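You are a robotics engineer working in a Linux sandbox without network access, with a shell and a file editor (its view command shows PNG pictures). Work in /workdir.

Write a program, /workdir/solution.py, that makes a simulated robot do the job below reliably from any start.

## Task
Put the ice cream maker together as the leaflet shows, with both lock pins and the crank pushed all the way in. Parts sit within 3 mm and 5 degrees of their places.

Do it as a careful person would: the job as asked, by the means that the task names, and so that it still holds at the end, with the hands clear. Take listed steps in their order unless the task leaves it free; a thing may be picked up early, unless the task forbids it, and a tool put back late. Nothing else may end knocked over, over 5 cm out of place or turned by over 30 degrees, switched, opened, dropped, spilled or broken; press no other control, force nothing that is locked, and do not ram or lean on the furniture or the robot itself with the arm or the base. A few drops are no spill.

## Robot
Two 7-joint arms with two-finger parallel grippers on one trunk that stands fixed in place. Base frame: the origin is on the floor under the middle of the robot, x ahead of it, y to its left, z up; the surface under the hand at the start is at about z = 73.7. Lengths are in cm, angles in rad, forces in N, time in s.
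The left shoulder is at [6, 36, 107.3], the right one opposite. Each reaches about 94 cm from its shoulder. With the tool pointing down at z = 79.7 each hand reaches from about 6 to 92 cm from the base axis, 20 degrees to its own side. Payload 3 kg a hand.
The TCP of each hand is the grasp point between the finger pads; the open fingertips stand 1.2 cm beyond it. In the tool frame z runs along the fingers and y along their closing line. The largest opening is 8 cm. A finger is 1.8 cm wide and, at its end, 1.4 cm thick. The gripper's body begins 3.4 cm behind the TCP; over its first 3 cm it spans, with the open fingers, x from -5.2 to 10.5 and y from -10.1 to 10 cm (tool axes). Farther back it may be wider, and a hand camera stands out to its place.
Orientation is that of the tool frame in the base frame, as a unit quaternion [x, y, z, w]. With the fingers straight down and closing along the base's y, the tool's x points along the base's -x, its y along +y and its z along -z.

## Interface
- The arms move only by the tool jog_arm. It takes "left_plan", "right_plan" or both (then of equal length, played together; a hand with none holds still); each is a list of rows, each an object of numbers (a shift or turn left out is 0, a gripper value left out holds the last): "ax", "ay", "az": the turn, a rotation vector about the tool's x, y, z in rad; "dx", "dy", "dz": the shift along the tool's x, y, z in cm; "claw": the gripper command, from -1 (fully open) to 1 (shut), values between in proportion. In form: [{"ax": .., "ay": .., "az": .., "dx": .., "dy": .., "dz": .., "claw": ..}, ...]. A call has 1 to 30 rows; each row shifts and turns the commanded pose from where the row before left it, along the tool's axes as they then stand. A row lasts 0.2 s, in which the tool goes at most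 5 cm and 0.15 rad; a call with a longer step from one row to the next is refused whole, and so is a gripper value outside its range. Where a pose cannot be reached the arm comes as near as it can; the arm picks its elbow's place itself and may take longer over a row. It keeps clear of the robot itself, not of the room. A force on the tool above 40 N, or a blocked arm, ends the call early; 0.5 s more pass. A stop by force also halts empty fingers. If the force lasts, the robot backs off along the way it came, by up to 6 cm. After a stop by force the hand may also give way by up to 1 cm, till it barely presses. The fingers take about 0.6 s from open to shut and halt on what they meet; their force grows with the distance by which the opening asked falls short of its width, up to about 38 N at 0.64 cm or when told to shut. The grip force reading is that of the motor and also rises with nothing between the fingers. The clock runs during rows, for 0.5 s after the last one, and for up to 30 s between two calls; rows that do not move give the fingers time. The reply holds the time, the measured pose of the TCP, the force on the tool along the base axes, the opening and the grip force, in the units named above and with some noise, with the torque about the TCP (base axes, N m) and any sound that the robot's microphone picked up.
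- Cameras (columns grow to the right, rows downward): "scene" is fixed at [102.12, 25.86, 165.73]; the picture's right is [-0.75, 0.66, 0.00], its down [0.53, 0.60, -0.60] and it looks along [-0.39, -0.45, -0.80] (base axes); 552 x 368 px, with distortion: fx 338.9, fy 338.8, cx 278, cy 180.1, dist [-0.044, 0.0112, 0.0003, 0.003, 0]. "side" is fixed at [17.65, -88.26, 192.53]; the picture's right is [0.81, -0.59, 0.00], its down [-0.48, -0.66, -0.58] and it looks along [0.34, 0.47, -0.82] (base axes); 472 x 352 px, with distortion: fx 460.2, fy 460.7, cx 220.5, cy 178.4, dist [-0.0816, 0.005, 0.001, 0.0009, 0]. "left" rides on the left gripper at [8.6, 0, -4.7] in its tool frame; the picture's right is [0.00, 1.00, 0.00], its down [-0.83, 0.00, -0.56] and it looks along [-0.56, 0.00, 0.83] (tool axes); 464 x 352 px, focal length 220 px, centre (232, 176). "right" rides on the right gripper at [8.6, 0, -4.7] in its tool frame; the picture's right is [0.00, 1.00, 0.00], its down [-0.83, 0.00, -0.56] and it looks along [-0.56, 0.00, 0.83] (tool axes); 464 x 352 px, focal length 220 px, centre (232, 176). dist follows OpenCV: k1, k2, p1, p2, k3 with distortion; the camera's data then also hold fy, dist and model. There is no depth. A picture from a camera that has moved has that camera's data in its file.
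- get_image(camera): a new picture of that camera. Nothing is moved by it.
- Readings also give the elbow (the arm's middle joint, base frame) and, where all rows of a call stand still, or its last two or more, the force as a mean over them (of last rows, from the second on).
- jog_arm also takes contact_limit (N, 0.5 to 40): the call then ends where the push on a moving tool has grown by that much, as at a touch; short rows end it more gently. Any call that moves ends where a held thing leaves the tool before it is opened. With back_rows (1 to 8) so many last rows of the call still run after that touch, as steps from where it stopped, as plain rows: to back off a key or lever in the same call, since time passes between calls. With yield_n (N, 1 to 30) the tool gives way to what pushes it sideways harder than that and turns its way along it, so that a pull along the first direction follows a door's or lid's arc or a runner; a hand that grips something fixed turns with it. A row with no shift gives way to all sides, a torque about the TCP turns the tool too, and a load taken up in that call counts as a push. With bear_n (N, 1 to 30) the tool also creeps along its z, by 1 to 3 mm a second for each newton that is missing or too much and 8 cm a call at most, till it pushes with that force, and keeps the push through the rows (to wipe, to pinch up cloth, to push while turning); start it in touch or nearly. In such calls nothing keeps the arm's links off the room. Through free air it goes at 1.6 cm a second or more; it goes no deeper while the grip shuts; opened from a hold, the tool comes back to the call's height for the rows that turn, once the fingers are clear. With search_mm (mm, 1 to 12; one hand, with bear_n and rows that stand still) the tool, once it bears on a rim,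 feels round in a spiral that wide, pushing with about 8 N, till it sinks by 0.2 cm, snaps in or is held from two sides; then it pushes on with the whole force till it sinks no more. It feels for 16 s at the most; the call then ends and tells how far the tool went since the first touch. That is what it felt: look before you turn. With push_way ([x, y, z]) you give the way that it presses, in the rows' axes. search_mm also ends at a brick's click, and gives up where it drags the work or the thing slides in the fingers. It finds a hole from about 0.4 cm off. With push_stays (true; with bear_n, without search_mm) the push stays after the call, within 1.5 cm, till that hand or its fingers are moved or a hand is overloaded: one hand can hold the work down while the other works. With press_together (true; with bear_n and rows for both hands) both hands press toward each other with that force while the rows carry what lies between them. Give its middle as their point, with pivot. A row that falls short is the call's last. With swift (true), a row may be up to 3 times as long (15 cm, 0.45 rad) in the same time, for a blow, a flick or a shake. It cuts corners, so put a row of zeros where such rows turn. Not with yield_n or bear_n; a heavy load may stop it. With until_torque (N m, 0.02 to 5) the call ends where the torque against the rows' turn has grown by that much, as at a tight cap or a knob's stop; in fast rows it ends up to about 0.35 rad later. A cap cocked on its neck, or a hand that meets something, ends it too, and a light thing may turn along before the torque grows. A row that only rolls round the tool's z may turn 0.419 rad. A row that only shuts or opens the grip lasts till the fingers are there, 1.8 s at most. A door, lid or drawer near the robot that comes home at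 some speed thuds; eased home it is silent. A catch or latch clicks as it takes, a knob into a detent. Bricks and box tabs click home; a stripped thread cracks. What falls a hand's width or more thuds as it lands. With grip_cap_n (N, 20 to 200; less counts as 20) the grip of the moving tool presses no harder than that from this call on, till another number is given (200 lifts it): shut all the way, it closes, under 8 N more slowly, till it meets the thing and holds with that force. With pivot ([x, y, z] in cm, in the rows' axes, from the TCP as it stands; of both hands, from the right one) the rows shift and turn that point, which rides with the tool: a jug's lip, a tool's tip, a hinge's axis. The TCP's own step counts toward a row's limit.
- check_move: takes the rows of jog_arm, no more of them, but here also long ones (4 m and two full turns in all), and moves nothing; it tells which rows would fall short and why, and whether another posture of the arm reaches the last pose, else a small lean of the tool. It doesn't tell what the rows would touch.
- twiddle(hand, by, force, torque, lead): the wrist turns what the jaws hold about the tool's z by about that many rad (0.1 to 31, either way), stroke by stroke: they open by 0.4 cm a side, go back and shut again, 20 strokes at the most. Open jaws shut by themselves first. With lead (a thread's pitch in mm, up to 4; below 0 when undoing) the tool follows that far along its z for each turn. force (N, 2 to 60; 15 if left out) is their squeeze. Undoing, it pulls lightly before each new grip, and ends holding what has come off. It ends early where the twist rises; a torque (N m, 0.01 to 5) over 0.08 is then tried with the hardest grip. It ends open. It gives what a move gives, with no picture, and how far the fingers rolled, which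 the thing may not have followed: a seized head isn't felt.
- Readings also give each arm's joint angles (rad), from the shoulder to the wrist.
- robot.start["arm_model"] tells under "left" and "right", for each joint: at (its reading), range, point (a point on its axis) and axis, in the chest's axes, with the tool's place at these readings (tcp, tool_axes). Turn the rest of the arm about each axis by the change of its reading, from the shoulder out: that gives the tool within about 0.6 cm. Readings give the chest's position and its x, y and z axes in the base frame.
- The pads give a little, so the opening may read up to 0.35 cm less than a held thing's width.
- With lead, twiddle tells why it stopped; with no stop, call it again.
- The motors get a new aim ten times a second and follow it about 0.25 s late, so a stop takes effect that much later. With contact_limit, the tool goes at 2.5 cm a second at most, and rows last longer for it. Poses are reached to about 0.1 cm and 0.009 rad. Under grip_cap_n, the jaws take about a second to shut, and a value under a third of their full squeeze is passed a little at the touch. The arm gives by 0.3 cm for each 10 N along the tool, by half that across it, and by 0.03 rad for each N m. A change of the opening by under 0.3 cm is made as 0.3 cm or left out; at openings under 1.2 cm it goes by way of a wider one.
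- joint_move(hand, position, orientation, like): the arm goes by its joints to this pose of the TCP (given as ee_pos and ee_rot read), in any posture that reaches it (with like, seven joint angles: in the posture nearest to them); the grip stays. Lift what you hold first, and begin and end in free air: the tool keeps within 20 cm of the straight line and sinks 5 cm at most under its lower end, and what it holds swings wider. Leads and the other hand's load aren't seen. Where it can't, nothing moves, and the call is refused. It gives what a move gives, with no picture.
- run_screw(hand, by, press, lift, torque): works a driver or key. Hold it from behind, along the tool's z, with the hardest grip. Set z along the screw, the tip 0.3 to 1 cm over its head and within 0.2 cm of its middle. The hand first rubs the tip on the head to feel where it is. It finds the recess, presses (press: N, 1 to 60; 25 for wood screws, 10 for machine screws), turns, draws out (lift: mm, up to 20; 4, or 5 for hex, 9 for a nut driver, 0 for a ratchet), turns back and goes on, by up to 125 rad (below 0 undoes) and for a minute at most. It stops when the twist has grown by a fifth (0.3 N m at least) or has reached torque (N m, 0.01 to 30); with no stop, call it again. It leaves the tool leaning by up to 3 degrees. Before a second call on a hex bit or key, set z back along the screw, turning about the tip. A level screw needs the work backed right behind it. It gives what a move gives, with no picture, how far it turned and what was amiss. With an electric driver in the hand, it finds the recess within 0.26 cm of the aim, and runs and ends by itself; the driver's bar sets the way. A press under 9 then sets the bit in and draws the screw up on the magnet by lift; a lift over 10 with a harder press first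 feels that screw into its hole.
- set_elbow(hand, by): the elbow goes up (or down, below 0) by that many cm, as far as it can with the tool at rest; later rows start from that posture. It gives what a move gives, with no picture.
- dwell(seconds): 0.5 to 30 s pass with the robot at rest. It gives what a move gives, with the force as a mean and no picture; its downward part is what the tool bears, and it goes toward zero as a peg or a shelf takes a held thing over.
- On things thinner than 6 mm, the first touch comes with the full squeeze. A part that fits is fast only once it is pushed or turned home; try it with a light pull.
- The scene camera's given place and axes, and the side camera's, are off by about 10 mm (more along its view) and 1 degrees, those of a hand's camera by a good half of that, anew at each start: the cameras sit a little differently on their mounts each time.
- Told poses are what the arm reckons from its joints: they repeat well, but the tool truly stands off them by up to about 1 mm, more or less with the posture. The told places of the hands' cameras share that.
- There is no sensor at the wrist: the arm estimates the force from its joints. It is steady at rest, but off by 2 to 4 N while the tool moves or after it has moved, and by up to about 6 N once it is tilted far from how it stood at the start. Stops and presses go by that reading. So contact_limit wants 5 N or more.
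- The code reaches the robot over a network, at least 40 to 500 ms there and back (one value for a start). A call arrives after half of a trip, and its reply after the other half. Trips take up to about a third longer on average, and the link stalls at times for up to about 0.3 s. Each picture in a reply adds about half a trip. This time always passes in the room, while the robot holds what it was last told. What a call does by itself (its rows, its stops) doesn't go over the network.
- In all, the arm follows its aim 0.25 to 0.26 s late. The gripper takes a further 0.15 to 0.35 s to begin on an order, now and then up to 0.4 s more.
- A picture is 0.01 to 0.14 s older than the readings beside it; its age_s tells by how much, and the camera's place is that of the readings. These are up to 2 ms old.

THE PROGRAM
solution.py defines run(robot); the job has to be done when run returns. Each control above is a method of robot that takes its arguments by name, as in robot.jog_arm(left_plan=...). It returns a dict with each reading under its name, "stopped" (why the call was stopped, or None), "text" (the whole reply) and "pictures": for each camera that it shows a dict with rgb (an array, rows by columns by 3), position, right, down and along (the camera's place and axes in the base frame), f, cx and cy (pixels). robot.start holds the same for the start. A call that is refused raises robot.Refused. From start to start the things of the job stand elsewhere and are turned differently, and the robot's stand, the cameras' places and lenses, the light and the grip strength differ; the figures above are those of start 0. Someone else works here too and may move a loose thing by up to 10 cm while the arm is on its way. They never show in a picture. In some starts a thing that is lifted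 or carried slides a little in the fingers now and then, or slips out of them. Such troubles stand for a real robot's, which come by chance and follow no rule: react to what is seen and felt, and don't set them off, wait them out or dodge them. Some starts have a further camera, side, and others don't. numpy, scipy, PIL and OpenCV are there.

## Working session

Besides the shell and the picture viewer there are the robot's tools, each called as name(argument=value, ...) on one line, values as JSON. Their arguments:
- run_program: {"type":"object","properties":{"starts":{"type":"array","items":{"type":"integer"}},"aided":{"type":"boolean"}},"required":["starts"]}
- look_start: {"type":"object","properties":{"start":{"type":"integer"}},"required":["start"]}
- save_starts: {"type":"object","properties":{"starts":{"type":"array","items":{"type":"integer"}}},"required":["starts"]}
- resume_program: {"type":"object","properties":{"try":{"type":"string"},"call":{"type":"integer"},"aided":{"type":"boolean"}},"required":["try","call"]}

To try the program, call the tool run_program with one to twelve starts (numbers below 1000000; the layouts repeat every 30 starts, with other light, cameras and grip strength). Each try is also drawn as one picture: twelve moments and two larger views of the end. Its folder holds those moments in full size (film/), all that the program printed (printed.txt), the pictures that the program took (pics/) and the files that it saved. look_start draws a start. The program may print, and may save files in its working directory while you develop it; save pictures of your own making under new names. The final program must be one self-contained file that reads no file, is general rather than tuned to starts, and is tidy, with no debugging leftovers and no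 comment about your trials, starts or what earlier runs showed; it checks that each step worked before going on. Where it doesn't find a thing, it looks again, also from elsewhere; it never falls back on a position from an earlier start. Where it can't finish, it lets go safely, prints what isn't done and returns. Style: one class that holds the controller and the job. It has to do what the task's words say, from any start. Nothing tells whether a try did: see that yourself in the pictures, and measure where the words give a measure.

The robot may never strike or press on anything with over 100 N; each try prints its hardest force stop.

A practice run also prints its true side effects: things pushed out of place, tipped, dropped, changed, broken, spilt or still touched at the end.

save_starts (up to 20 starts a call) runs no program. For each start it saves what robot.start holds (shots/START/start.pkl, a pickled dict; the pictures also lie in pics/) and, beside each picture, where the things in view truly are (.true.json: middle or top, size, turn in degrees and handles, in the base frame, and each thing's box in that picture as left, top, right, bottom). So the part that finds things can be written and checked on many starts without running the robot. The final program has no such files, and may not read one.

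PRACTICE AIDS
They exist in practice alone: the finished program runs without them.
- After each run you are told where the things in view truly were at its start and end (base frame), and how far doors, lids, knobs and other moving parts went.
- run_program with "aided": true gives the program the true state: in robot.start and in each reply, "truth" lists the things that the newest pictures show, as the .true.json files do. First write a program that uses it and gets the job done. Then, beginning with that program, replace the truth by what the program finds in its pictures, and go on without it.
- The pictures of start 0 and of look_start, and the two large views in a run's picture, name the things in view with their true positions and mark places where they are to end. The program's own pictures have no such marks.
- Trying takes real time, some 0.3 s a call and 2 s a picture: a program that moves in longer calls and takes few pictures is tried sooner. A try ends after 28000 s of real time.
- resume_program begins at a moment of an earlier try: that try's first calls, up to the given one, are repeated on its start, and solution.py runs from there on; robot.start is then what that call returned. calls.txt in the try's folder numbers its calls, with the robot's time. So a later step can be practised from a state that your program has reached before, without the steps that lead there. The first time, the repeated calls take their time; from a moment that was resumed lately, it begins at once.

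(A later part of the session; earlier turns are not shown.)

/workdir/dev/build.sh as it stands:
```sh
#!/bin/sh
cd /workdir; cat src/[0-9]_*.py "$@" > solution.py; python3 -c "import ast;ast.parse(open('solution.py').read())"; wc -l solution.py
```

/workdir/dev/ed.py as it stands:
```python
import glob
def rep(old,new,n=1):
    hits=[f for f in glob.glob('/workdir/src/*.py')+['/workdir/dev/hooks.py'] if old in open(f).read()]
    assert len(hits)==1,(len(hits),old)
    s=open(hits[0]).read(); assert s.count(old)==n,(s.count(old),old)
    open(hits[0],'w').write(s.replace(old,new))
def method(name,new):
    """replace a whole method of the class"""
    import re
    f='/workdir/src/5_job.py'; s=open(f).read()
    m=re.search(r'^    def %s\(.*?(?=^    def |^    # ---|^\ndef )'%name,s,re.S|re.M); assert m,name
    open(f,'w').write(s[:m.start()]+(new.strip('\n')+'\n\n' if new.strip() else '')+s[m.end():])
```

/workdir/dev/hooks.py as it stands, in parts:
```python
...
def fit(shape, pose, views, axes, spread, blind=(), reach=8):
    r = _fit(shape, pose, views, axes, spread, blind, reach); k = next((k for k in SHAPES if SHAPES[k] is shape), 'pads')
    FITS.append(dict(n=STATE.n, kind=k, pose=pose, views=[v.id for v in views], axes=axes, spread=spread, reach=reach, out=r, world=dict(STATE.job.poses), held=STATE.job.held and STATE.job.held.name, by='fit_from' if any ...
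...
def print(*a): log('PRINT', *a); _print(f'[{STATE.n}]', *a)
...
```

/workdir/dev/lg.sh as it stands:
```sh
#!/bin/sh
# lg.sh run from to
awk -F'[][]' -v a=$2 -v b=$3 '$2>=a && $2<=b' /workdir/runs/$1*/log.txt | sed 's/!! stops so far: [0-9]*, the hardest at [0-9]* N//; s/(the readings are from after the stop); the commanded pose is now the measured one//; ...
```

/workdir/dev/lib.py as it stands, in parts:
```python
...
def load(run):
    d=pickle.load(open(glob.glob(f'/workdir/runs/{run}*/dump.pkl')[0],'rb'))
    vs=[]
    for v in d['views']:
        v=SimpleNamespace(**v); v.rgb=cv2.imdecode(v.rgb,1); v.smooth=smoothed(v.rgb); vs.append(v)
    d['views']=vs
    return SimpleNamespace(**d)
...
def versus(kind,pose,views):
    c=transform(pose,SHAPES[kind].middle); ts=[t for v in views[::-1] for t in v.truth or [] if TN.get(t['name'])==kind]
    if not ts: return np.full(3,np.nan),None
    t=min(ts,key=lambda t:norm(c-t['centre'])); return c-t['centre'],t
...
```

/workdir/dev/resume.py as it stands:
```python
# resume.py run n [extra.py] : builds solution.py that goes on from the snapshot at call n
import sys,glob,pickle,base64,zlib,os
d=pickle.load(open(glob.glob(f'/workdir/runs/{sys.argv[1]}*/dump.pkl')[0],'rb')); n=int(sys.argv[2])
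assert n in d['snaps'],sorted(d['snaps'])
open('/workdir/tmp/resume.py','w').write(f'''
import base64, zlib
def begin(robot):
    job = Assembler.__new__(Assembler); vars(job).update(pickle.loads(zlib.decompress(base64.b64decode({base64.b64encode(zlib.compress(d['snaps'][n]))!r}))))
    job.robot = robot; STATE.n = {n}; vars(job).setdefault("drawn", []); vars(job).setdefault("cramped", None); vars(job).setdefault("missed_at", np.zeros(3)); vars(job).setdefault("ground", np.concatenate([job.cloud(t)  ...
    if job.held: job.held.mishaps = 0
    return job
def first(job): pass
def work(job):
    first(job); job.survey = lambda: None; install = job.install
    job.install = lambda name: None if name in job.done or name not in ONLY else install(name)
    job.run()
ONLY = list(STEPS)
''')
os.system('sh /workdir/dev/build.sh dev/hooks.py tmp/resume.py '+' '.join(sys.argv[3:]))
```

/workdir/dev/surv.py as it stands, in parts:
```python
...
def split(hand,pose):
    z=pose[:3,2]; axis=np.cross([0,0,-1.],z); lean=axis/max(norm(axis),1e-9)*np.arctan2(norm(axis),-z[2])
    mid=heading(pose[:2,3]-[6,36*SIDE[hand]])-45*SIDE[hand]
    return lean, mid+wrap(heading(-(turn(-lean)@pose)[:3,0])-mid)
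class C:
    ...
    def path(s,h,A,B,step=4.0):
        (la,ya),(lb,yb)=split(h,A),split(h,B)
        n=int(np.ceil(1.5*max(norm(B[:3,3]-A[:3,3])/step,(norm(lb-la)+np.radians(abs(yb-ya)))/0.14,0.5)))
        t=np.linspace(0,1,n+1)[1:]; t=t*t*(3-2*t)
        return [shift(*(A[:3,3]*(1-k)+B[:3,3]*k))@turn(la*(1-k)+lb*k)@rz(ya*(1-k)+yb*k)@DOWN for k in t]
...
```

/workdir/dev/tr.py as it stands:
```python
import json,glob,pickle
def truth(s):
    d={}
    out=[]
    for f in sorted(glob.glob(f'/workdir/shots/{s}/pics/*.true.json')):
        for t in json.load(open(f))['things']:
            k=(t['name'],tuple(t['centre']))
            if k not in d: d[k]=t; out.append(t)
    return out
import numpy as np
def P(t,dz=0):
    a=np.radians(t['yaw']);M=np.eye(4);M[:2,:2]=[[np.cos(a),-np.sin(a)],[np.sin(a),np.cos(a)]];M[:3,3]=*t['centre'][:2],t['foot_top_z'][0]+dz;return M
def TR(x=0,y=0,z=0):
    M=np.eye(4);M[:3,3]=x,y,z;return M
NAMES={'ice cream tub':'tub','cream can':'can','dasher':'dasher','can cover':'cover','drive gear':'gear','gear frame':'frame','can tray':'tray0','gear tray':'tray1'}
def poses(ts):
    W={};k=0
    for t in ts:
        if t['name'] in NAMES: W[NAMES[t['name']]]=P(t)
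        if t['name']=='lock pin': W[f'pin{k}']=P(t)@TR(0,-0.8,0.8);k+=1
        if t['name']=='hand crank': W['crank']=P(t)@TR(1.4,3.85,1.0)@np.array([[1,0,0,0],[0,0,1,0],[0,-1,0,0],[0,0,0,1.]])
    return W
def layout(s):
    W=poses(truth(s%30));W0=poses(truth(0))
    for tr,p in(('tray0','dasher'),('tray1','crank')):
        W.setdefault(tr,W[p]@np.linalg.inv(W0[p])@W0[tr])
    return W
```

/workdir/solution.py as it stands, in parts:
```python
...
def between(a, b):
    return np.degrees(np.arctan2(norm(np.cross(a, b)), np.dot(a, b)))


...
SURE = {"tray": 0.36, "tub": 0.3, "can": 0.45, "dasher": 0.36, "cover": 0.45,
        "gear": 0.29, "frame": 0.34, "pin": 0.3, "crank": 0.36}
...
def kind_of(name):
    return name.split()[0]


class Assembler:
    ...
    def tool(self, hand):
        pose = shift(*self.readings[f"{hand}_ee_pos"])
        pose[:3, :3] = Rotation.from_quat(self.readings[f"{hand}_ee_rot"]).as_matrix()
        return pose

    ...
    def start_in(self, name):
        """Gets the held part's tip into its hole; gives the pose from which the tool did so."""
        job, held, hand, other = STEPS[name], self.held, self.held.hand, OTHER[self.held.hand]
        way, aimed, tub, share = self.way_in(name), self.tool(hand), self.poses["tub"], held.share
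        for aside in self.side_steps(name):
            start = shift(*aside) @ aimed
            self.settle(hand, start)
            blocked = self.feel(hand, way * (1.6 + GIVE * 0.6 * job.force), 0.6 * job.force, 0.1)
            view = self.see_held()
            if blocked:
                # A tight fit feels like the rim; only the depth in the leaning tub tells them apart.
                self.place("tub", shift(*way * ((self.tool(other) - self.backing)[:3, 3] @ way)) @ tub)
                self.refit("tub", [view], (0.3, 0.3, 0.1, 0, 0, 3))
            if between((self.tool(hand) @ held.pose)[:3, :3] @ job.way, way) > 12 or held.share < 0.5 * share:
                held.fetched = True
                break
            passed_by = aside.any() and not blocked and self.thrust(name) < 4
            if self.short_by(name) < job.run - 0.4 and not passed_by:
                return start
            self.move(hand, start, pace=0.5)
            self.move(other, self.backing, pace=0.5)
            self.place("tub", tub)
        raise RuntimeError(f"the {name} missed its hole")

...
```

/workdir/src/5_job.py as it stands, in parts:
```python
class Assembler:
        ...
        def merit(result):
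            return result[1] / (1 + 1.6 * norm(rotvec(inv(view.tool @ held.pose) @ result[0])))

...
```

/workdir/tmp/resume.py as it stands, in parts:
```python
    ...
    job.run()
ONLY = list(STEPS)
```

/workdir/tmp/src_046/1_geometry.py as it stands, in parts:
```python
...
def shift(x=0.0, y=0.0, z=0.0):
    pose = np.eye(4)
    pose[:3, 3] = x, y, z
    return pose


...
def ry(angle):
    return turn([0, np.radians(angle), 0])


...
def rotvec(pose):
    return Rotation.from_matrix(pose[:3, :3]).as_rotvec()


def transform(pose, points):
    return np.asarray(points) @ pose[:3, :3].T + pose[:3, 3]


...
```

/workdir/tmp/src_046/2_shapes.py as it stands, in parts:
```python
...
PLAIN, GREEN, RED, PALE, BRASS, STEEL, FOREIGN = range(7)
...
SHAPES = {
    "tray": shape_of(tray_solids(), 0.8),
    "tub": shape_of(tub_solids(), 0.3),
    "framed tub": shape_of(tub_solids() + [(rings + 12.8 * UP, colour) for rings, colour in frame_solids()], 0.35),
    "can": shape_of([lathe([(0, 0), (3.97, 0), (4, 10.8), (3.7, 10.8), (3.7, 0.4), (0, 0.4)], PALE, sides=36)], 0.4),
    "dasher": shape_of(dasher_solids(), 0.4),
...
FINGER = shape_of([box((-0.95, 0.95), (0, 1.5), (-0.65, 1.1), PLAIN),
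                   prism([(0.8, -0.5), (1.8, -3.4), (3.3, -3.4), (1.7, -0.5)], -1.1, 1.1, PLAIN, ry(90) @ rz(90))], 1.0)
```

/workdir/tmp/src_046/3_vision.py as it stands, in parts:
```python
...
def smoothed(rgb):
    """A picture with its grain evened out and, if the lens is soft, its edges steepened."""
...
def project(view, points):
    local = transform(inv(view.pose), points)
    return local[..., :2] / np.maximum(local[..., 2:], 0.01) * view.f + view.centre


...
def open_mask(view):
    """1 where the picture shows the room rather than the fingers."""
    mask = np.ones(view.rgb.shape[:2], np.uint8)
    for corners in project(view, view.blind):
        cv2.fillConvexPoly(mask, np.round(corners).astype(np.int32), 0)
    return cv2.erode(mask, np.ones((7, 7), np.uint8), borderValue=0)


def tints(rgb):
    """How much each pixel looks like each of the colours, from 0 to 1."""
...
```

View /workdir/tmp/a.png

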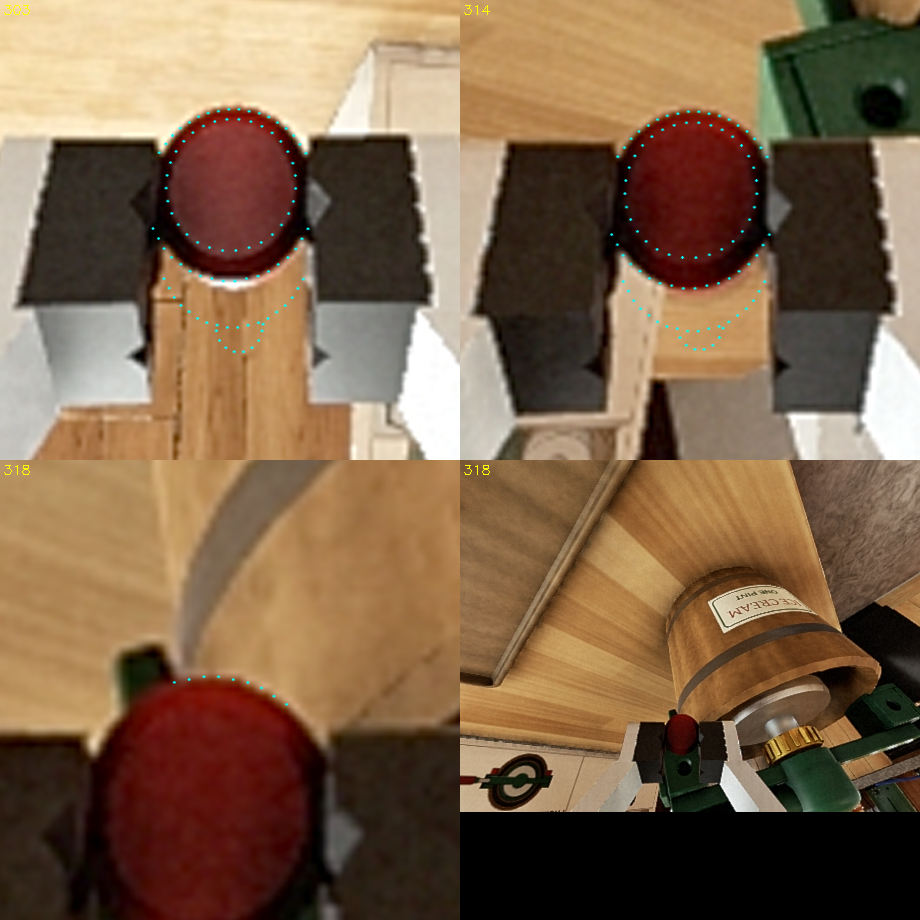

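```bash
cd /workdir; cat > tmp/e.py <<'EOF'
import sys; sys.path.insert(0,'dev')
from ed import *
rep('''            if between((self.tool(hand) @ held.pose)[:3, :3] @ job.way, way) > 12 or held.share < 0.5 * share:
''','''            unsure = held.share < (SURE[kind_of(name)] if blocked else 0.5 * share)
            if unsure or between((self.tool(hand) @ held.pose)[:3, :3] @ job.way, way) > 12:
''')
EOF
python3 tmp/e.py; grep -h 'held crank' runs/04[2-6]*/log.txt | grep -o 'share [0-9.]*' | sort | uniq -c | head; python3 dev/resume.py 042_start310 303; sed -i 's/^ONLY = list(STEPS)/ONLY = ["pin 1"]/' solution.py
```

```text
      1 share 0.13
      1 share 0.16
      1 share 0.17
      1 share 0.27
      1 share 0.30
      2 share 0.33
      1 share 0.34
      3 share 0.35
      7 share 0.36
      6 share 0.37
1722 solution.py
```

resume_program(try="042_start310", call=303, aided=true)

```text
start 310: the program ran to its end; ended at 1391 s after 363 calls; force stops 0; side effects: none; picture: runs/063_start310/film.png
truly, at the start (base frame, cm): ice cream tub middle [79.3, 14.1, 82.2], turned 26.0 degrees; cream can middle [66.7, 47.6, 80.6], turned 8.0 degrees; dasher middle [67.7, 37.6, 82.3], turned -84.0 degrees; can cover middle [81.3, 48.9, 76.5], turned 142.0 degrees; drive gear middle [82.1, 39.2, 75.8], turned -84.0 degrees; gear frame middle [83.6, -18.9, 78.1], turned 108.0 degrees; lock pin middle [63.6, -12.9, 76.0], turned -78.0 degrees; lock pin middle [64.8, -18.8, 76.0], turned -78.0 degrees; hand crank middle [70.5, -22.5, 76.2], turned -78.0 degrees; gear tray middle [73.8, -19.5, 75.4], turned -78.0 degrees
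truly, at the end (base frame, cm): ice cream tub middle [65.2, 7.8, 82.2], turned -39.0 degrees; cream can middle [65.3, 7.9, 81.2], turned 29.0 degrees; can cover middle [65.3, 7.9, 87.1], turned 103.0 degrees; drive gear middle [65.2, 8.0, 88.9], turned -153.0 degrees; gear frame middle [65.2, 7.9, 90.3], turned -39.0 degrees; lock pin middle [63.6, -12.8, 76.0], turned -77.0 degrees; lock pin middle [69.4, 2.6, 88.0], turned -37.0 degrees; hand crank middle [70.5, -22.4, 76.2], turned -78.0 degrees
[360] pin 1: the tub is no longer where it was
[394] pin 1: the pin 1 is nowhere to be seen
[425] pin 1: the pin 1 is nowhere to be seen
[456] pin 1: the pin 1 is nowhere to be seen
[486] pin 1: the pin 1 is nowhere to be seen
[537] pin 1: the pin 1 is nowhere to be seen
[568] pin 1: the pin 1 is nowhere to be seen
[599] pin 1: the pin 1 is nowhere to be seen
[629] pin 1: the pin 1 is nowhere to be seen
[661] pin 1: the pin 1 is nowhere to be seen
[661] Stopped: the pin 1 could not be fitted. Not done: pin 1, pin 2, crank
END can [0.  0.1 -1. ] 0; cov [0. 0.1 4.9] 0; gea [-0.1 0.2 6.7] 0; fra [-0.1 0.1 8.1] 0; pin [11.7 -17.  -6.2] 11; pin [6.5 -1.4 5.8] 8; cra [23.1 -20.1 -6. ] 0
cpu 44 pics 121 done 5 MB 331
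```

```bash
cd /workdir; sh dev/lg.sh 063_start310 313 480 215 | grep -v '^\[[0-9]*\] \. \|refit ok'
```

```text
[314] held pin n=10 v=1 share 0.28 moved 0.07 err [-0.15 -0.38 0.64] yaw -2.8 tilt 14.7/15 inhand [-1.16 -0.04 1.17] short 4.75 askew 1
[316] held pin n=10 v=1 share 0.23 moved 0.05 err [0.24 0.21 0.13] yaw -2.1 tilt 15.4/15 inhand [-1.49 0.01 1.66] short 4.30 askew 1
[318] held pin n=10 v=1 share 0.33 moved 0.14 err [0.43 0.64 0.02] yaw -2.2 tilt 15.1/14 inhand [-1.92 -0. 1.81] short 3.55 askew 0
[322] held pin n=10 v=1 share 0.36 moved 0.06 err [ 0.6 0.86 -0.11] yaw -1.2 tilt 14.9/14 inhand [-1.95 0. 1.91] short 1.74 askew 2
[352] release short -0.85
[360] refit FAIL framed tub n=1 v=2 share 0.22 moved 0.31 err [-1.3 0.78 -0.08] yaw -0.1 tilt 0.0/0
[360] PRINT pin 1: the tub is no longer where it was
[368] refit FAIL framed tub n=1 v=2 share 0.27 moved 0.58 err [-0.75 0.32 0.06] yaw -0.3 tilt 0.0/0
[372] ATTEMPT pin 1 t=736.2
[376] refit FAIL pin n=1 v=2 share 0.09 moved 0.20 err [ 1.68 0.45 -0.32] yaw -2.6 tilt 15.6/7
[376] refit FAIL pin n=11 v=2 share 0.13 moved 0.04 err [ 5.16 4.46 -12.22] yaw 169.8 tilt 0.0/7
[394] refit FAIL pin n=6 v=10 share 0.10 moved 0.30 err [ 0.98 -0.62 0.41] yaw -1.0 tilt 0.4/7
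[394] PRINT pin 1: the pin 1 is nowhere to be seen
[399] UNWIND right [-0.881, -0.894, 0.543, 2.583, 0.422, 1.389, -0.595] [-0.147, -0.752, -0.03, 2.608, -0.026, 1.281, -0.152] []
[403] ATTEMPT pin 1 t=805.5
[407] refit FAIL pin n=1 v=2 share 0.07 moved 0.23 err [ 1.83 0.72 -0.33] yaw -2.8 tilt 15.6/7
[407] refit FAIL pin n=9 v=2 share 0.13 moved 0.01 err [ 5.13 4.51 -12.22] yaw 169.9 tilt 0.0/7
[425] refit FAIL pin n=6 v=10 share 0.11 moved 0.31 err [ 0.96 -0.63 0.44] yaw -1.6 tilt 0.3/7
[425] PRINT pin 1: the pin 1 is nowhere to be seen
[433] ATTEMPT pin 1 t=872.6
[437] refit FAIL pin n=1 v=2 share 0.07 moved 0.16 err [ 2.03 0.54 -0.3 ] yaw -2.1 tilt 15.6/7
[437] refit FAIL pin n=9 v=2 share 0.16 moved 0.49 err [ 4.74 -1.44 -12.11] yaw 91.1 tilt 0.2/7
[439] UNWIND right [-0.855, -0.874, 0.522, 2.578, 0.401, 1.384, -0.579] [-0.143, -0.747, -0.038, 2.601, -0.024, 1.286, -0.157] []
[456] refit FAIL pin n=6 v=10 share 0.10 moved 0.30 err [ 1. -0.58 0.36] yaw -1.5 tilt 0.4/7
[456] PRINT pin 1: the pin 1 is nowhere to be seen
[464] ATTEMPT pin 1 t=942.4
[468] refit FAIL pin n=1 v=2 share 0.07 moved 0.20 err [ 1.84 0.71 -0.3 ] yaw -2.7 tilt 15.6/7
[468] refit FAIL pin n=10 v=2 share 0.16 moved 0.59 err [ 4.82 -1.51 -12.05] yaw 90.8 tilt 0.2/7
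```

```bash
cd /workdir; cat dev/heldpin.py | head -50; cat dev/lib.py | head -40; sed -n 1,175p src/3_vision.py
```

```text
from lib import *
import lib
cases=[]
cf='/workdir/tmp/heldpin.pkl'
if not os.path.exists(cf):
  for f in sorted(glob.glob('/workdir/runs/01[45]*/dump.pkl')):
    r=f.split('/')[3]; d=load(r); seen=set(); lastn=-99
    for ft in d.fits:
        if ft['by']!='fit_from' or ft['kind']!='pin' or ft['n'] in seen: continue
        seen.add(ft['n']); v=d.views[ft['views'][0]]
        if ft['n']-lastn>20: cases.append([r,inv(v.tool)@ft['pose'],[]])
        lastn=ft['n']; cases[-1][2].append(v)
  pickle.dump(cases,open(cf,'wb'))
cases=pickle.load(open(cf,'rb'))
def test(title,spread,tw,chain=True,starts=(0,),verbose=False):
    lib.TINT_WEIGHT[RED]=tw; E=[];S=[]
    for r,h0,vs in cases:
        h=h0
        for k,v in enumerate(vs):
            p,s=max((fit(SHAPES['pin'],v.tool@shift(z=z)@(h if chain else h0),[v],v.tool,spread) for z in starts),key=lambda r:r[1]); h=inv(v.tool)@p
            e,t=versus('pin',p,[v])
            if t is None or norm(e)>2: continue
            et=e@v.tool[:3,:3]; E.append([*et,np.degrees(rotvec(h@inv(h0)))[1]]); S.append(s)
            if verbose: print(r,v.name,round(s,2),np.array(E[-1]))
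    E=np.array(E); print(title,len(E),'mean',E.mean(0),'sd',E.std(0),'max',abs(E).max(0),'share',np.percentile(S,[0,10,50]).round(2))
if __name__=='__main__':
    print(len(cases))
    test('old',(0.25,0.1,0.25,1.5,3,2),0.9)
    test('tight',(0.08,0.05,0.25,1,1.5,1),0.9)
    test('tight .5',(0.08,0.05,0.25,1,1.5,1),0.5)
    test('tight 0',(0.08,0.05,0.25,1,1.5,1),0)
    test('old .5',(0.25,0.1,0.25,1.5,3,2),0.5)
    test('tight nochain',(0.08,0.05,0.25,1,1.5,1),0.9,False)
    test('tight nochain .5',(0.1,0.05,0.25,1,2,1),0.5,False)
    test('tight nochain .5 2 starts',(0.1,0.05,0.25,1,2,1),0.5,False,(0,0.4))
import sys,glob,json,pickle,time,os
sys.path.insert(0,'/workdir/dev')
for _f in sorted(glob.glob('/workdir/src/[0-9]_*.py')): exec(compile(open(_f).read(),_f,'exec'))
import tr
np.set_printoptions(suppress=True,precision=2,linewidth=200)
def loadpic(f):
    c=json.load(open(f.replace('.png','.json'))); c['rgb']=cv2.imread(f)[:,:,::-1].copy(); return c
def runviews(run,h,skip0=False,n=99):
    fs=[f for f in sorted(glob.glob(f'/workdir/runs/{run}/pics/*{h}.png')) if not(skip0 and '/000_' in f)][:n]
    vs=[make_view(loadpic(f),8.0) for f in fs]
    cf=f'/workdir/tmp/cal2_{run}_{h}.pkl'
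    if not os.path.exists(cf): pickle.dump(calibrate(vs),open(cf,'wb'))
    C,cloud=pickle.load(open(cf,'rb'))
    for v,f in zip(vs,fs): v.pose=v.told@C; v.name=os.path.basename(f)[:-4]
    return vs,cloud
def overlay(view,items,size=460,margin=12,blind=(),dots=True,gamma=1.3):
    P=[visible_marks(SHAPES[k],p,view.pose[:3,3],np.concatenate([view.blind,*blind]))[0] for k,p in items]
    uv=[project(view,p) for p in P]; a=np.concatenate(uv); a=a[in_picture(view,a,0)]
    if not len(a): return np.zeros((size,size,3),'u1')
    c=(a.min(0)+a.max(0))/2; w=(a.max(0)-a.min(0)).max()+2*margin; s=size/w
    A=np.array([[s,0,size/2-s*c[0]],[0,s,size/2-s*c[1]]])
    im=cv2.warpAffine(np.ascontiguousarray(view.rgb[:,:,::-1]),A,(size,size),flags=cv2.INTER_CUBIC)
    im=(255*(im/255)**(1/gamma)).astype('u1')
    if dots:
        for u,col in zip(uv,[(255,255,0),(255,0,255),(0,255,255)]*9):
            for p in u@A[:,:2].T+A[:,2]:
                if abs(p).max()<5000: cv2.circle(im,tuple(np.round(p*16).astype(int)),12,col,-1,cv2.LINE_AA,4)
    cv2.putText(im,getattr(view,'name',''),(3,14),0,0.45,(0,255,255),1)
    return im
def sheet(ims,cols,out='/workdir/tmp/a.png'):
    ims=list(ims)
    while len(ims)%cols: ims.append(ims[0]*0)
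    cv2.imwrite(out,np.vstack([np.hstack(ims[i:i+cols]) for i in range(0,len(ims),cols)]))
def kind(n): return n.rstrip('01')
def err(A,B):
    return np.r_[A[:3,3]-B[:3,3],np.degrees(rotvec(A@inv(B)))]
def closest(vs,k,p,n,maxd=45):
    m=transform(p,SHAPES[k].middle)
    ok=[v for v in vs if in_picture(v,project(v,transform(p,SHAPES[k].cloud))).mean()>0.9 and project(v,m)[1]<260 and norm(v.pose[:3,3]-m)<maxd]
    ok=sorted(ok,key=lambda v:norm(v.pose[:3,3]-m)); out=[]


# ---------------------------------------------------------------- seeing

MOUNT = shift(8.6, 0, -4.7) @ ry(-34.28) @ rz(90)
# By colour: how far its edges are where they seem, and how surely it shows (metal mirrors the room).
EDGE_WEIGHT = np.array([0.3, 1, 1, 1, 1, 0.3, 0])
TINT_WEIGHT = np.array([0, 0.9, 0.9, 0.35, 0.3, 0, 0])


def smoothed(rgb):
    """A picture with its grain evened out and, if the lens is soft, its edges steepened."""
    fine, coarse = (cv2.GaussianBlur(rgb.astype(np.float32), (0, 0), sigma) for sigma in (0.6, 1.5))
    steep, gentle = (np.hypot(*np.gradient(cv2.cvtColor(image, cv2.COLOR_RGB2GRAY))) for image in (fine, coarse))
    edges = gentle >= np.percentile(gentle, 99)
    sharpness = steep[edges].sum() / (gentle[edges].sum() + 1)
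    return (fine + 1.5 * float(ramp(sharpness, 1.58, 1.36)) * (fine - coarse)).clip(0)


def make_view(picture, tool, opening, correction):
    """A hand camera's picture with its pose, the tool's pose and the fingers that stand in it."""
    told = shift(*picture["position"])
    told[:3, :3] = Rotation.from_matrix(np.array([picture[k] for k in ("right", "down", "along")]).T).as_matrix()
    rgb = np.ascontiguousarray(picture["rgb"], np.uint8)
    return SimpleNamespace(
        rgb=rgb, smooth=smoothed(rgb), told=told, tool=tool,
        pose=told @ correction, f=picture["f"], centre=np.array([picture["cx"], picture["cy"]]) - 0.5,
        blind=np.concatenate([transform(tool @ rz(a) @ shift(y=opening / 2), FINGER.triangles) for a in (0, 180)]))


def shrunk(view, factor):
    if factor <= 1:
        return view
    rgb = cv2.resize(view.rgb, None, fx=1 / factor, fy=1 / factor, interpolation=cv2.INTER_AREA)
    return SimpleNamespace(**dict(vars(view), rgb=rgb, smooth=smoothed(rgb), f=view.f / factor,
                                  centre=(view.centre + 0.5) / factor - 0.5))


def project(view, points):
    local = transform(inv(view.pose), points)
    return local[..., :2] / np.maximum(local[..., 2:], 0.01) * view.f + view.centre


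def in_picture(view, pixels, margin=3):
    return ((pixels > margin) & (pixels < np.array(view.rgb.shape[1::-1]) - 1 - margin)).all(-1)


def sample(image, pixels, mode=cv2.INTER_LINEAR):
    return cv2.remap(image, pixels.astype(np.float32), None, mode, borderMode=cv2.BORDER_REPLICATE)


def open_mask(view):
    """1 where the picture shows the room rather than the fingers."""
    mask = np.ones(view.rgb.shape[:2], np.uint8)
    for corners in project(view, view.blind):
        cv2.fillConvexPoly(mask, np.round(corners).astype(np.int32), 0)
    return cv2.erode(mask, np.ones((7, 7), np.uint8), borderValue=0)


def tints(rgb):
    """How much each pixel looks like each of the colours, from 0 to 1."""
    r, g, b = np.moveaxis(rgb, -1, 0)
    green = ramp((g - r) / (g + r + 20), -0.01, 0.1)
    red = ramp((r - 2 * g + b) / (r + 30), 0.14, 0.3)
    pale = ramp((r - b) / (r + b + 10), 0.26, 0.12) * ramp(g, 25, 60) * (1 - green)
    brass = ramp((g - b) / (g + b + 20), 0.2, 0.36) * (1 - green) * (1 - red)
    return np.stack([0 * r, green, red, pale, brass, pale, 0 * r], -1)


def first_hits(triangles, points):
    """For rays from the origin to points: the point's distance over that of the first triangle met, and which."""
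    a, b, c = np.moveaxis(triangles, 1, 0)
    volume = (a * np.cross(b, c)).sum(1)
    front = np.flatnonzero(volume < -1e-7)
    shares = [points.astype(np.float32) @ (np.cross(p[front], q[front]) / volume[front, None]).astype(np.float32).T
              for p, q in ((b, c), (c, a), (a, b))]
    nearness = sum(shares) * (np.minimum.reduce(shares) > -1e-5)
    return nearness.max(1), front[nearness.argmax(1)]


def visible_marks(shape, pose, eye, blind):
    """The marks that an eye sees of a shape, with the colours on their two sides and their weights."""
    points = transform(pose, shape.points) - eye
    facing = np.einsum("nkj,nj->nk", shape.normals @ pose[:3, :3].T, points) < 0
    outline = facing[:, 0] != facing[:, 1]
    kept = np.flatnonzero(outline | (shape.crease & facing[:, 0]))
    triangles = np.concatenate([transform(pose, shape.triangles), blind]) - eye
    colours = np.concatenate([shape.colours, np.full(len(blind), FOREIGN)])
    distance = norm(points, axis=1)
    kept = kept[(first_hits(triangles, points[kept])[0] - 1) * distance[kept] < 0.05]
    tangents = shape.tangents[kept] @ pose[:3, :3].T
    across = np.cross(unit(points[kept]), tangents)
    sides = []
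    for sign in (-1, 1):
        nearness, which = first_hits(triangles, points[kept] + sign * unit(across) * distance[kept, None] / 220)
        sides.append(np.where(nearness > 0, colours[which], PLAIN))
    weights = shape.lengths[kept] * norm(across, axis=1) * EDGE_WEIGHT[np.array(sides)].max(0)
    weights *= np.where(sides[0] != sides[1], 1, np.where(outline[kept], 0.7, 0.4))
    return points[kept] + eye, tangents, np.transpose(sides), weights


def measure_edges(shape, pose, view, blind, offsets):
    """For each mark seen: its place, its pixels per cm of motion, its weight and the edge strength across it."""
    blind = np.concatenate([view.blind, *blind])
    points, tangents, sides, weights = visible_marks(shape, pose, view.pose[:3, 3], blind)
    seen = in_picture(view, project(view, points)) & (weights > 0)
    if not seen.any():
        return None
    points, tangents, sides, weights = points[seen], tangents[seen], sides[seen], weights[seen]
    pixels = project(view, points)
    along = unit(project(view, points + 0.01 * tangents) - pixels)
    across = along[:, ::-1] * [-1, 1]
    gains = np.stack([((project(view, points + step) - pixels) * across).sum(1) * 100 for step in np.eye(3) / 100], 1)
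    line = pixels[:, None] + offsets[:, None] * across[:, None]

    def band(aside, ahead):
        return sample(view.smooth, line + (aside * across + ahead * along)[:, None], cv2.INTER_CUBIC).clip(0)

    a, b, c, d = band(-0.7, -0.9), band(-0.7, 0.9), band(0.7, -0.9), band(0.7, 0.9)
    step, slant = norm(c + d - a - b, axis=2) / 2.8, norm(b + d - a - c, axis=2) / 3.6
    trust = step ** 2 / (step ** 2 + (3 * slant) ** 2 + (2.5 + 0.015 * norm(a + d, axis=2)) ** 2)
    before, after = tints(band(-1.5, 0)), tints(band(1.5, 0))
    rows = np.arange(len(points))
    for colour, inside, outside in ((sides[:, 0], before, after), (sides[:, 1], after, before)):
        bounded = (sides[:, 0] != sides[:, 1]) & (sides.max(1) != FOREIGN)
        likeness = ramp(inside[rows, :, colour] - 0.6 * outside[rows, :, colour] * bounded[:, None], 0, 0.6)
        trust *= 1 - TINT_WEIGHT[colour, None] * (1 - likeness)
    return points, gains, weights * np.minimum(norm(gains, axis=1), 12), step, trust


def fit(shape, pose, views, axes, spread, blind=(), reach=8):
    """Moves a shape till its edges lie on those in the views.

    spread tells how far it may be off along and (in degrees) about the given axes, reach how many pixels.
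    Gives the pose and the share of its edges that the views confirm.
    """
    spread = np.r_[spread[:3], np.radians(spread[3:])] + 1e-6
    local, x, share = inv(axes) @ pose, np.zeros(6), 0.0
    dice = np.random.default_rng(0)
    for width in (reach, (reach + 3) / 2, 3, 2.5):
        offsets = np.arange(-width, width + 0.1, 0.5)
        found = [edges for edges in (measure_edges(shape, pose, view, blind, offsets) for view in views) if edges]
        if not found:
            return pose, 0.0
        points, gains, weights, step, trust = map(np.concatenate, zip(*found))
        gains = gains @ axes[:3, :3]
        slope = np.c_[gains, np.cross(transform(inv(axes), points) - x[:3], gains)] * spread
        left, mid, right = step[:, :-2], step[:, 1:-1], step[:, 2:]
        peaks = trust[:, 1:-1] * ((mid > left) & (mid >= right))
        places = offsets[1:-1] + 0.25 * ((right - left) / np.maximum(2 * mid - left - right, 1e-6)).clip(-1, 1)
        prior, change = x / spread, np.zeros(6)
        if width > 3:
            table = np.pad(gaussian_filter1d(peaks, 1.8, axis=1, mode="constant"), ((0, 0), (1, 1))) * 4.5
            stiffness = slope.T @ (slope * weights[:, None]) / weights.sum()
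            for pixels in (width / 2, width / 3, width / 5, 0.7):
                trials = dice.multivariate_normal(change, inv(np.eye(6) + 2 * stiffness / pixels ** 2), 250)
                trials[0] = change
                cells = np.round((slope @ trials.T + width) * 2).astype(int).clip(0, len(offsets) - 1)
                merit = weights @ np.take_along_axis(table, cells, 1) / weights.sum()
                change = trials[np.argmax(merit - 0.004 * ((prior + trials) ** 2).sum(1))]
        for blur in (1.0, 1.0, 0.8, 0.8, 0.6, 0.6, 0.5, 0.5, 0.5):
            misses = places - (slope @ change)[:, None]
            belief = peaks * np.exp(-0.5 * (misses / blur) ** 2)
            belief *= (weights / (belief.sum(1) + 0.25))[:, None]
            change = np.linalg.solve(slope.T @ (slope * belief.sum(1)[:, None]) + 6 * np.eye(6),
                                     slope.T @ (belief * places).sum(1) - 6 * prior)
        share = weights @ (peaks * np.exp(-0.5 * misses ** 2)).max(1) / (weights.sum() + 10)
        x += change * spread
        pose = axes @ shift(*x[:3]) @ turn(x[3:]) @ local
    return pose, share


def plan_layer(views, masks, grid, height):
    """The views laid on a level grid at a height: mean edge strength in eight directions, then mean tints."""
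    total, count = 0, np.float32(0.5)
```

```bash
cd /workdir; sed -n 40,80p dev/lib.py; cat > dev/pintilt.py <<'EOF'
from lib import *
cf='/workdir/tmp/pintilt.pkl'
if not os.path.exists(cf):
  cases=[]
  for f in sorted(glob.glob('/workdir/runs/04[0-6]*/dump.pkl')+glob.glob('/workdir/runs/0[56]*310/dump.pkl')):
    r=f.split('/')[3]; d=pickle.load(open(f,'rb')); seen={}
    for ft in d['fits']:
        if ft['by']!='fit_from' or ft['kind']!='pin' or ft['n'] in seen: continue
        seen[ft['n']]=1; v=d['views'][ft['views'][0]]
        cases.append((r,ft['n'],inv(v['tool'])@ft['pose'],v))
  pickle.dump(cases,open(cf,'wb'))
cases=pickle.load(open(cf,'rb'))
def view_of(v):
    v=SimpleNamespace(**v); v.rgb=cv2.imdecode(v.rgb,1); v.smooth=smoothed(v.rgb); v.blind=v.blind[:2*len(FINGER.triangles)].astype(float); return v
def cover(v,pose):
    sh=SHAPES['pin']; m=np.zeros(v.rgb.shape[:2],'u1')
    for c in project(v,transform(pose,sh.triangles[sh.colours==RED])): cv2.fillConvexPoly(m,np.round(c*16).astype('i4'),1,shift=4)
    red=tints(v.smooth)[...,RED]; o=open_mask(v)>0
    inner=(cv2.erode(m,np.ones((3,3),'u1'))>0)&o; outer=(cv2.dilate(m,np.ones((9,9),'u1'))>0)&(m==0)&o
    return red[inner].mean(), red[outer].mean()
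if __name__=='__main__':
    part=int(sys.argv[1]); out=[]
    for r,n,h,v in cases[part::2]:
        v=view_of(v); sp=(0.2,0.1,0.25,1.5,3,2); res=[]
        c=shift(*transform(h,(0,-1.2,0)))
        for a,z in product((0,-10,10,-20,20),(0,0.35)):
            p,s=fit(SHAPES['pin'],v.tool@shift(z=z)@c@ry(a)@inv(c)@h,[v],v.tool,sp)
            e,t=versus('pin',p,[v])
            res.append((a,z,s,*cover(v,p),norm(e) if t is not None else np.nan,np.degrees(rotvec(inv(v.tool)@p@inv(h)))[1]))
        out.append((r,n,np.array(res)))
    pickle.dump(out,open(f'/workdir/tmp/pintilt{part}.out','wb')); print(len(out))
EOF
cd dev; time python3 -c "import pintilt; print(len(pintilt.cases))"; (python3 pintilt.py 0 & python3 pintilt.py 1; wait)
```

```text
    ok=sorted(ok,key=lambda v:norm(v.pose[:3,3]-m)); out=[]
    for v in ok:
        if all(norm(v.pose[:3,3]-o.pose[:3,3])>3 for o in out): out.append(v)
    return out[:n]
def logtruth(run):
    return tr.poses(list({(t['name'],tuple(t['centre'])):t for l in pickle.load(open(f'/workdir/runs/{run}/log.pkl','rb')) for t in l['truth']}.values()))
def load(run):
    d=pickle.load(open(glob.glob(f'/workdir/runs/{run}*/dump.pkl')[0],'rb'))
    vs=[]
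    for v in d['views']:
        v=SimpleNamespace(**v); v.rgb=cv2.imdecode(v.rgb,1); v.smooth=smoothed(v.rgb); vs.append(v)
    d['views']=vs
    return SimpleNamespace(**d)
def view_at(d,n): return next(v for v in d.views if int(v.name)>=n)
TN = {'ice cream tub': 'tub', 'cream can': 'can', 'dasher': 'dasher', 'can cover': 'cover', 'drive gear': 'gear', 'gear frame': 'frame', 'can tray': 'tray', 'gear tray': 'tray', 'lock pin': 'pin', 'hand crank': 'crank'}
def versus(kind,pose,views):
    c=transform(pose,SHAPES[kind].middle); ts=[t for v in views[::-1] for t in v.truth or [] if TN.get(t['name'])==kind]
    if not ts: return np.full(3,np.nan),None
    t=min(ts,key=lambda t:norm(c-t['centre'])); return c-t['centre'],t
def screens_of(f):
    if f['by']=='fit_from': return []
    mine=min([n for n in f['world'] if kind_of(n)==f['kind']],key=lambda n:norm((f['world'][n]-f['pose'])[:3,3]),default=None)
    return [transform(p,SHAPES[kind_of(n)].triangles) for n,p in f['world'].items() if n!=mine and n!=f['held'] and kind_of(n)!='tray']
def best_fits(d,k):
    g={}
    for f in d.fits:
        if f['kind']==k: g.setdefault((f['n'],tuple(f['views']),tuple(f['spread'])),[]).append(f)
    return [(fs[0] if fs[0]['by']=='fit_from' else max(fs,key=lambda f:f['out'][1])) for fs in g.values()]
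def replay(d,f,pose=None):
    vs=[d.views[i] for i in f['views']]
    p,s=fit(SHAPES[f['kind']],f['pose'] if pose is None else pose,vs,f['axes'],f['spread'],screens_of(f),f['reach'])
    return p,s,versus(f['kind'],p,vs)[0]
576
288
288
real	0m2.723s
user	0m1.559s
sys	0m1.177s
```

```bash
cd /workdir; cat > tmp/pt.py <<'EOF'
import pickle,numpy as np
np.set_printoptions(suppress=True,precision=2,linewidth=200)
out=sorted(pickle.load(open('tmp/pintilt0.out','rb'))+pickle.load(open('tmp/pintilt1.out','rb')),key=lambda o:o[:2])
out=[o for o in out if np.nanmin(np.r_[o[2][:,5],9])<2]
def ev(title,merit,rows=slice(None),show=False):
    E=[]
    for r,n,R in out:
        R=R[rows]; b=R[np.argmax(merit(R))]; E.append((b[5],'310' in r))
        if show and (b[5]>0.3 or '310' in r and n<330): print('  ',r,n,b,'| first',R[0])
    E=np.array(E); g=E[E[:,1]==0,0]; print(title,len(g),np.percentile(g,[50,90,99,100]),(g>0.3).sum(),'| 310:',(E[E[:,1]==1,0]>0.3).sum(),'of',int(E[:,1].sum()))
ev('untilted',lambda R:R[:,2]*(1+0.1*(R[:,1]==0)),slice(0,2))
ev('all share',lambda R:R[:,2])
ev('all share pen',lambda R:R[:,2]/(1+1.6*np.radians(abs(R[:,6]))))
for k in (1,2,3):
  for pen in (0,0.8,1.6):
    ev(f'cover {k} {pen}',lambda R:R[:,2]*(R[:,3]-R[:,4]).clip(0.01)**k/(1+pen*np.radians(abs(R[:,6]))))
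ev('x',lambda R:R[:,2]*(R[:,3]-R[:,4]).clip(0.01)**2/(1+1.6*np.radians(abs(R[:,6]))),show=True)
EOF
python3 tmp/pt.py
```

```text
untilted 532 [0.09 0.15 0.23 0.47] 4 | 310: 22 of 44
all share 532 [0.11 0.56 0.88 1.16] 99 | 310: 13 of 44
all share pen 532 [0.1  0.18 0.52 0.6 ] 21 | 310: 10 of 44
cover 1 0 532 [0.1  0.47 0.87 0.96] 69 | 310: 11 of 44
cover 1 0.8 532 [0.1  0.19 0.84 0.93] 38 | 310: 11 of 44
cover 1 1.6 532 [0.09 0.18 0.59 0.93] 25 | 310: 10 of 44
cover 2 0 532 [0.11 0.52 0.9  1.03] 80 | 310: 10 of 44
cover 2 0.8 532 [0.1  0.21 0.86 0.94] 44 | 310: 10 of 44
cover 2 1.6 532 [0.09 0.19 0.84 0.93] 35 | 310: 10 of 44
cover 3 0 532 [0.12 0.52 0.9  1.03] 87 | 310: 10 of 44
cover 3 0.8 532 [0.1  0.26 0.87 0.97] 51 | 310: 10 of 44
cover 3 1.6 532 [0.1  0.19 0.86 0.94] 40 | 310: 10 of 44
   040_start272 418 [-10.     0.     0.33   0.9    0.13   0.31  -9.09] | first [ 0.    0.    0.31  0.91  0.21  0.36 -1.33]
   040_start273 398 [20.    0.35  0.48  0.99  0.09  0.74 18.99] | first [0.   0.   0.42 0.82 0.19 0.03 0.8 ]
   040_start274 246 [10.    0.35  0.58  0.99  0.03  0.48 11.71] | first [0.   0.   0.42 0.85 0.   0.06 1.08]
   040_start274 293 [10.    0.35  0.6   0.99  0.05  0.52 11.42] | first [0.   0.   0.46 0.86 0.   0.09 1.03]
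   040_start275 355 [10.    0.35  0.57  0.99  0.02  0.55  9.27] | first [ 0.    0.    0.38  0.87  0.04  0.13 -0.23]
   040_start276 237 [20.    0.35  0.38  0.96  0.1   0.82 19.79] | first [0.   0.   0.27 0.75 0.09 0.07 0.65]
   040_start276 284 [20.    0.35  0.31  0.93  0.05  0.9  19.82] | first [0.   0.   0.3  0.75 0.03 0.12 0.93]
   040_start278 318 [20.    0.35  0.34  0.94  0.04  0.78 18.9 ] | first [0.   0.   0.29 0.76 0.   0.06 0.93]
   040_start278 373 [20.    0.35  0.32  0.94  0.02  0.86 18.99] | first [0.   0.   0.3  0.75 0.01 0.11 1.15]
   041_start311 404 [10.    0.    0.51  0.95  0.07  0.44 10.6 ] | first [0.   0.   0.36 0.83 0.   0.04 0.67]
   041_start312 237 [10.    0.    0.48  0.97  0.1   0.38  9.04] | first [0.   0.   0.37 0.88 0.01 0.08 0.48]
   041_start313 280 [10.    0.    0.48  0.95  0.06  0.56 12.38] | first [0.   0.   0.42 0.82 0.   0.12 0.78]
   041_start315 326 [10.    0.    0.39  0.95  0.11  0.42 11.99] | first [0.   0.   0.28 0.84 0.   0.09 0.25]
   042_start310 303 [20.    0.35  0.62  0.99  0.    0.29 19.4 ] | first [0.   0.   0.32 0.8  0.   0.51 0.98]
   042_start310 316 [20.    0.    0.54  0.98  0.01  0.29 19.39] | first [0.   0.   0.27 0.81 0.   0.48 0.3 ]
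   042_start310 318 [20.    0.    0.44  1.    0.09  0.29 19.41] | first [0.   0.   0.14 0.9  0.01 0.3  0.21]
   042_start310 320 [20.    0.    0.33  0.97  0.02  0.32 19.59] | first [0.   0.   0.11 0.8  0.03 0.42 0.09]
   042_start310 329 [20.    0.35  0.39  0.98  0.05  0.3  19.56] | first [ 0.    0.    0.23  0.8   0.05  1.07 -0.11]
   042_start310 353 [20.    0.35  0.39  0.97  0.01  0.32 19.84] | first [0.   0.   0.25 0.81 0.   1.02 0.13]
   042_start310 355 [20.    0.    0.4   0.99  0.04  0.36 20.23] | first [ 0.    0.    0.25  0.85  0.    0.94 -0.39]
   042_start310 379 [20.    0.    0.49  1.    0.04  0.35 20.43] | first [ 0.    0.    0.25  0.87  0.01  0.56 -0.62]
   042_start311 344 [10.    0.    0.51  0.97  0.09  0.43 10.79] | first [0.   0.   0.39 0.85 0.   0.04 0.62]
   042_start320 419 [10.    0.35  0.53  0.98  0.07  0.58  9.55] | first [ 0.    0.    0.4   0.86  0.    0.1  -0.22]
   042_start335 260 [10.    0.    0.45  0.97  0.    0.56 12.05] | first [0.   0.   0.29 0.82 0.02 0.1  0.34]
   042_start335 310 [10.    0.35  0.49  0.99  0.01  0.48  9.49] | first [ 0.    0.    0.34  0.88  0.02  0.11 -0.1 ]
   042_start347 321 [10.    0.    0.48  0.99  0.06  0.52 10.5 ] | first [ 0.    0.    0.35  0.85  0.    0.15 -0.32]
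   042_start347 369 [10.    0.    0.54  1.    0.11  0.48 10.45] | first [ 0.    0.    0.39  0.85  0.11  0.14 -0.51]
   043_start354 279 [20.    0.35  0.37  0.95  0.04  0.83 18.93] | first [0.   0.   0.32 0.77 0.   0.11 1.21]
   044_start359 311 [0.   0.35 0.41 0.77 0.01 0.31 0.3 ] | first [0.   0.   0.42 0.77 0.01 0.22 0.49]
   044_start362 269 [20.    0.35  0.42  0.96  0.03  0.9  18.75] | first [0.   0.   0.33 0.77 0.   0.17 0.94]
   044_start362 332 [10.    0.35  0.5   0.98  0.17  0.51 12.41] | first [0.   0.   0.31 0.86 0.03 0.03 0.31]
   044_start363 323 [20.    0.35  0.33  0.9   0.    0.69 19.14] | first [0.   0.   0.24 0.74 0.   0.1  0.31]
   044_start366 287 [10.    0.    0.44  0.95  0.    0.49  9.75] | first [ 0.    0.    0.27  0.82  0.    0.17 -0.26]
   044_start368 243 [10.    0.35  0.35  0.86  0.02  0.34  8.42] | first [ 0.    0.    0.34  0.76  0.03  0.1  -0.23]
   044_start368 293 [20.    0.35  0.44  0.96  0.04  0.84 19.22] | first [0.   0.   0.35 0.78 0.   0.13 1.37]
   045_start375 246 [10.    0.35  0.48  0.97  0.02  0.59 11.9 ] | first [0.   0.   0.32 0.82 0.   0.1  0.44]
   045_start375 315 [10.    0.    0.42  0.93  0.01  0.6  12.34] | first [0.   0.   0.3  0.8  0.   0.11 0.21]
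   045_start379 247 [20.    0.35  0.42  0.95  0.03  0.84 18.98] | first [0.   0.   0.33 0.75 0.   0.09 0.48]
   045_start379 296 [10.    0.    0.48  0.96  0.02  0.43 11.28] | first [ 0.    0.    0.31  0.81  0.    0.1  -0.13]
   046_start383 240 [10.    0.35  0.5   0.96  0.06  0.54 11.22] | first [0.   0.   0.36 0.83 0.03 0.1  0.52]
   046_start383 289 [10.    0.35  0.48  0.94  0.03  0.57 11.65] | first [ 0.    0.    0.39  0.81  0.    0.1  -0.17]
   046_start405 323 [20.    0.35  0.48  0.98  0.02  0.93 19.02] | first [0.   0.   0.32 0.79 0.   0.16 0.51]
   046_start405 375 [20.    0.35  0.47  0.97  0.06  0.77 19.02] | first [0.   0.   0.35 0.81 0.03 0.09 1.2 ]
   055_start310 314 [20.    0.    0.55  0.99  0.01  0.22 19.3 ] | first [0.   0.   0.28 0.82 0.   0.54 0.7 ]
   055_start310 316 [20.    0.    0.44  0.99  0.07  0.36 19.47] | first [0.   0.   0.23 0.83 0.11 0.41 0.91]
   055_start310 318 [10.    0.35  0.47  0.99  0.02  0.07 10.63] | first [0.   0.   0.28 0.85 0.03 0.51 0.46]
   055_start310 322 [10.    0.35  0.45  0.99  0.01  0.04 10.29] | first [0.   0.   0.26 0.86 0.02 0.48 0.64]
   055_start310 328 [10.    0.35  0.48  1.    0.01  0.05  9.91] | first [0.   0.   0.27 0.88 0.02 0.44 0.67]
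   062_start310 314 [10.    0.35  0.46  0.98  0.    0.07 12.87] | first [0.   0.   0.27 0.83 0.   0.52 0.47]
   062_start310 316 [20.    0.    0.36  0.98  0.12  0.19 19.69] | first [0.   0.   0.17 0.82 0.13 0.62 0.1 ]
   062_start310 318 [10.    0.35  0.34  0.96  0.    0.63  9.95] | first [ 0.    0.    0.25  0.85  0.01  0.69 -0.46]
   062_start310 322 [10.    0.35  0.32  0.98  0.    0.66  9.09] | first [ 0.    0.    0.25  0.87  0.01  0.67 -0.26]
   062_start310 435 [20.    0.35  0.51  1.    0.08  0.82 18.95] | first [0.   0.   0.41 0.83 0.04 0.08 0.64]
   063_start310 314 [10.    0.    0.44  0.98  0.    0.05 12.78] | first [0.   0.   0.26 0.82 0.   0.53 0.4 ]
   063_start310 316 [20.    0.35  0.45  0.99  0.15  0.25 19.25] | first [ 0.    0.    0.19  0.82  0.16  0.56 -0.06]
   063_start310 318 [10.    0.    0.39  0.98  0.03  0.24 10.14] | first [0.   0.   0.24 0.94 0.   0.38 0.68]
   063_start310 322 [ 0.    0.35  0.33  0.99  0.01  0.93 -0.2 ] | first [0.   0.   0.34 0.99 0.01 0.8  1.46]
x 532 [0.09 0.19 0.84 0.93] 35 | 310: 10 of 44
```

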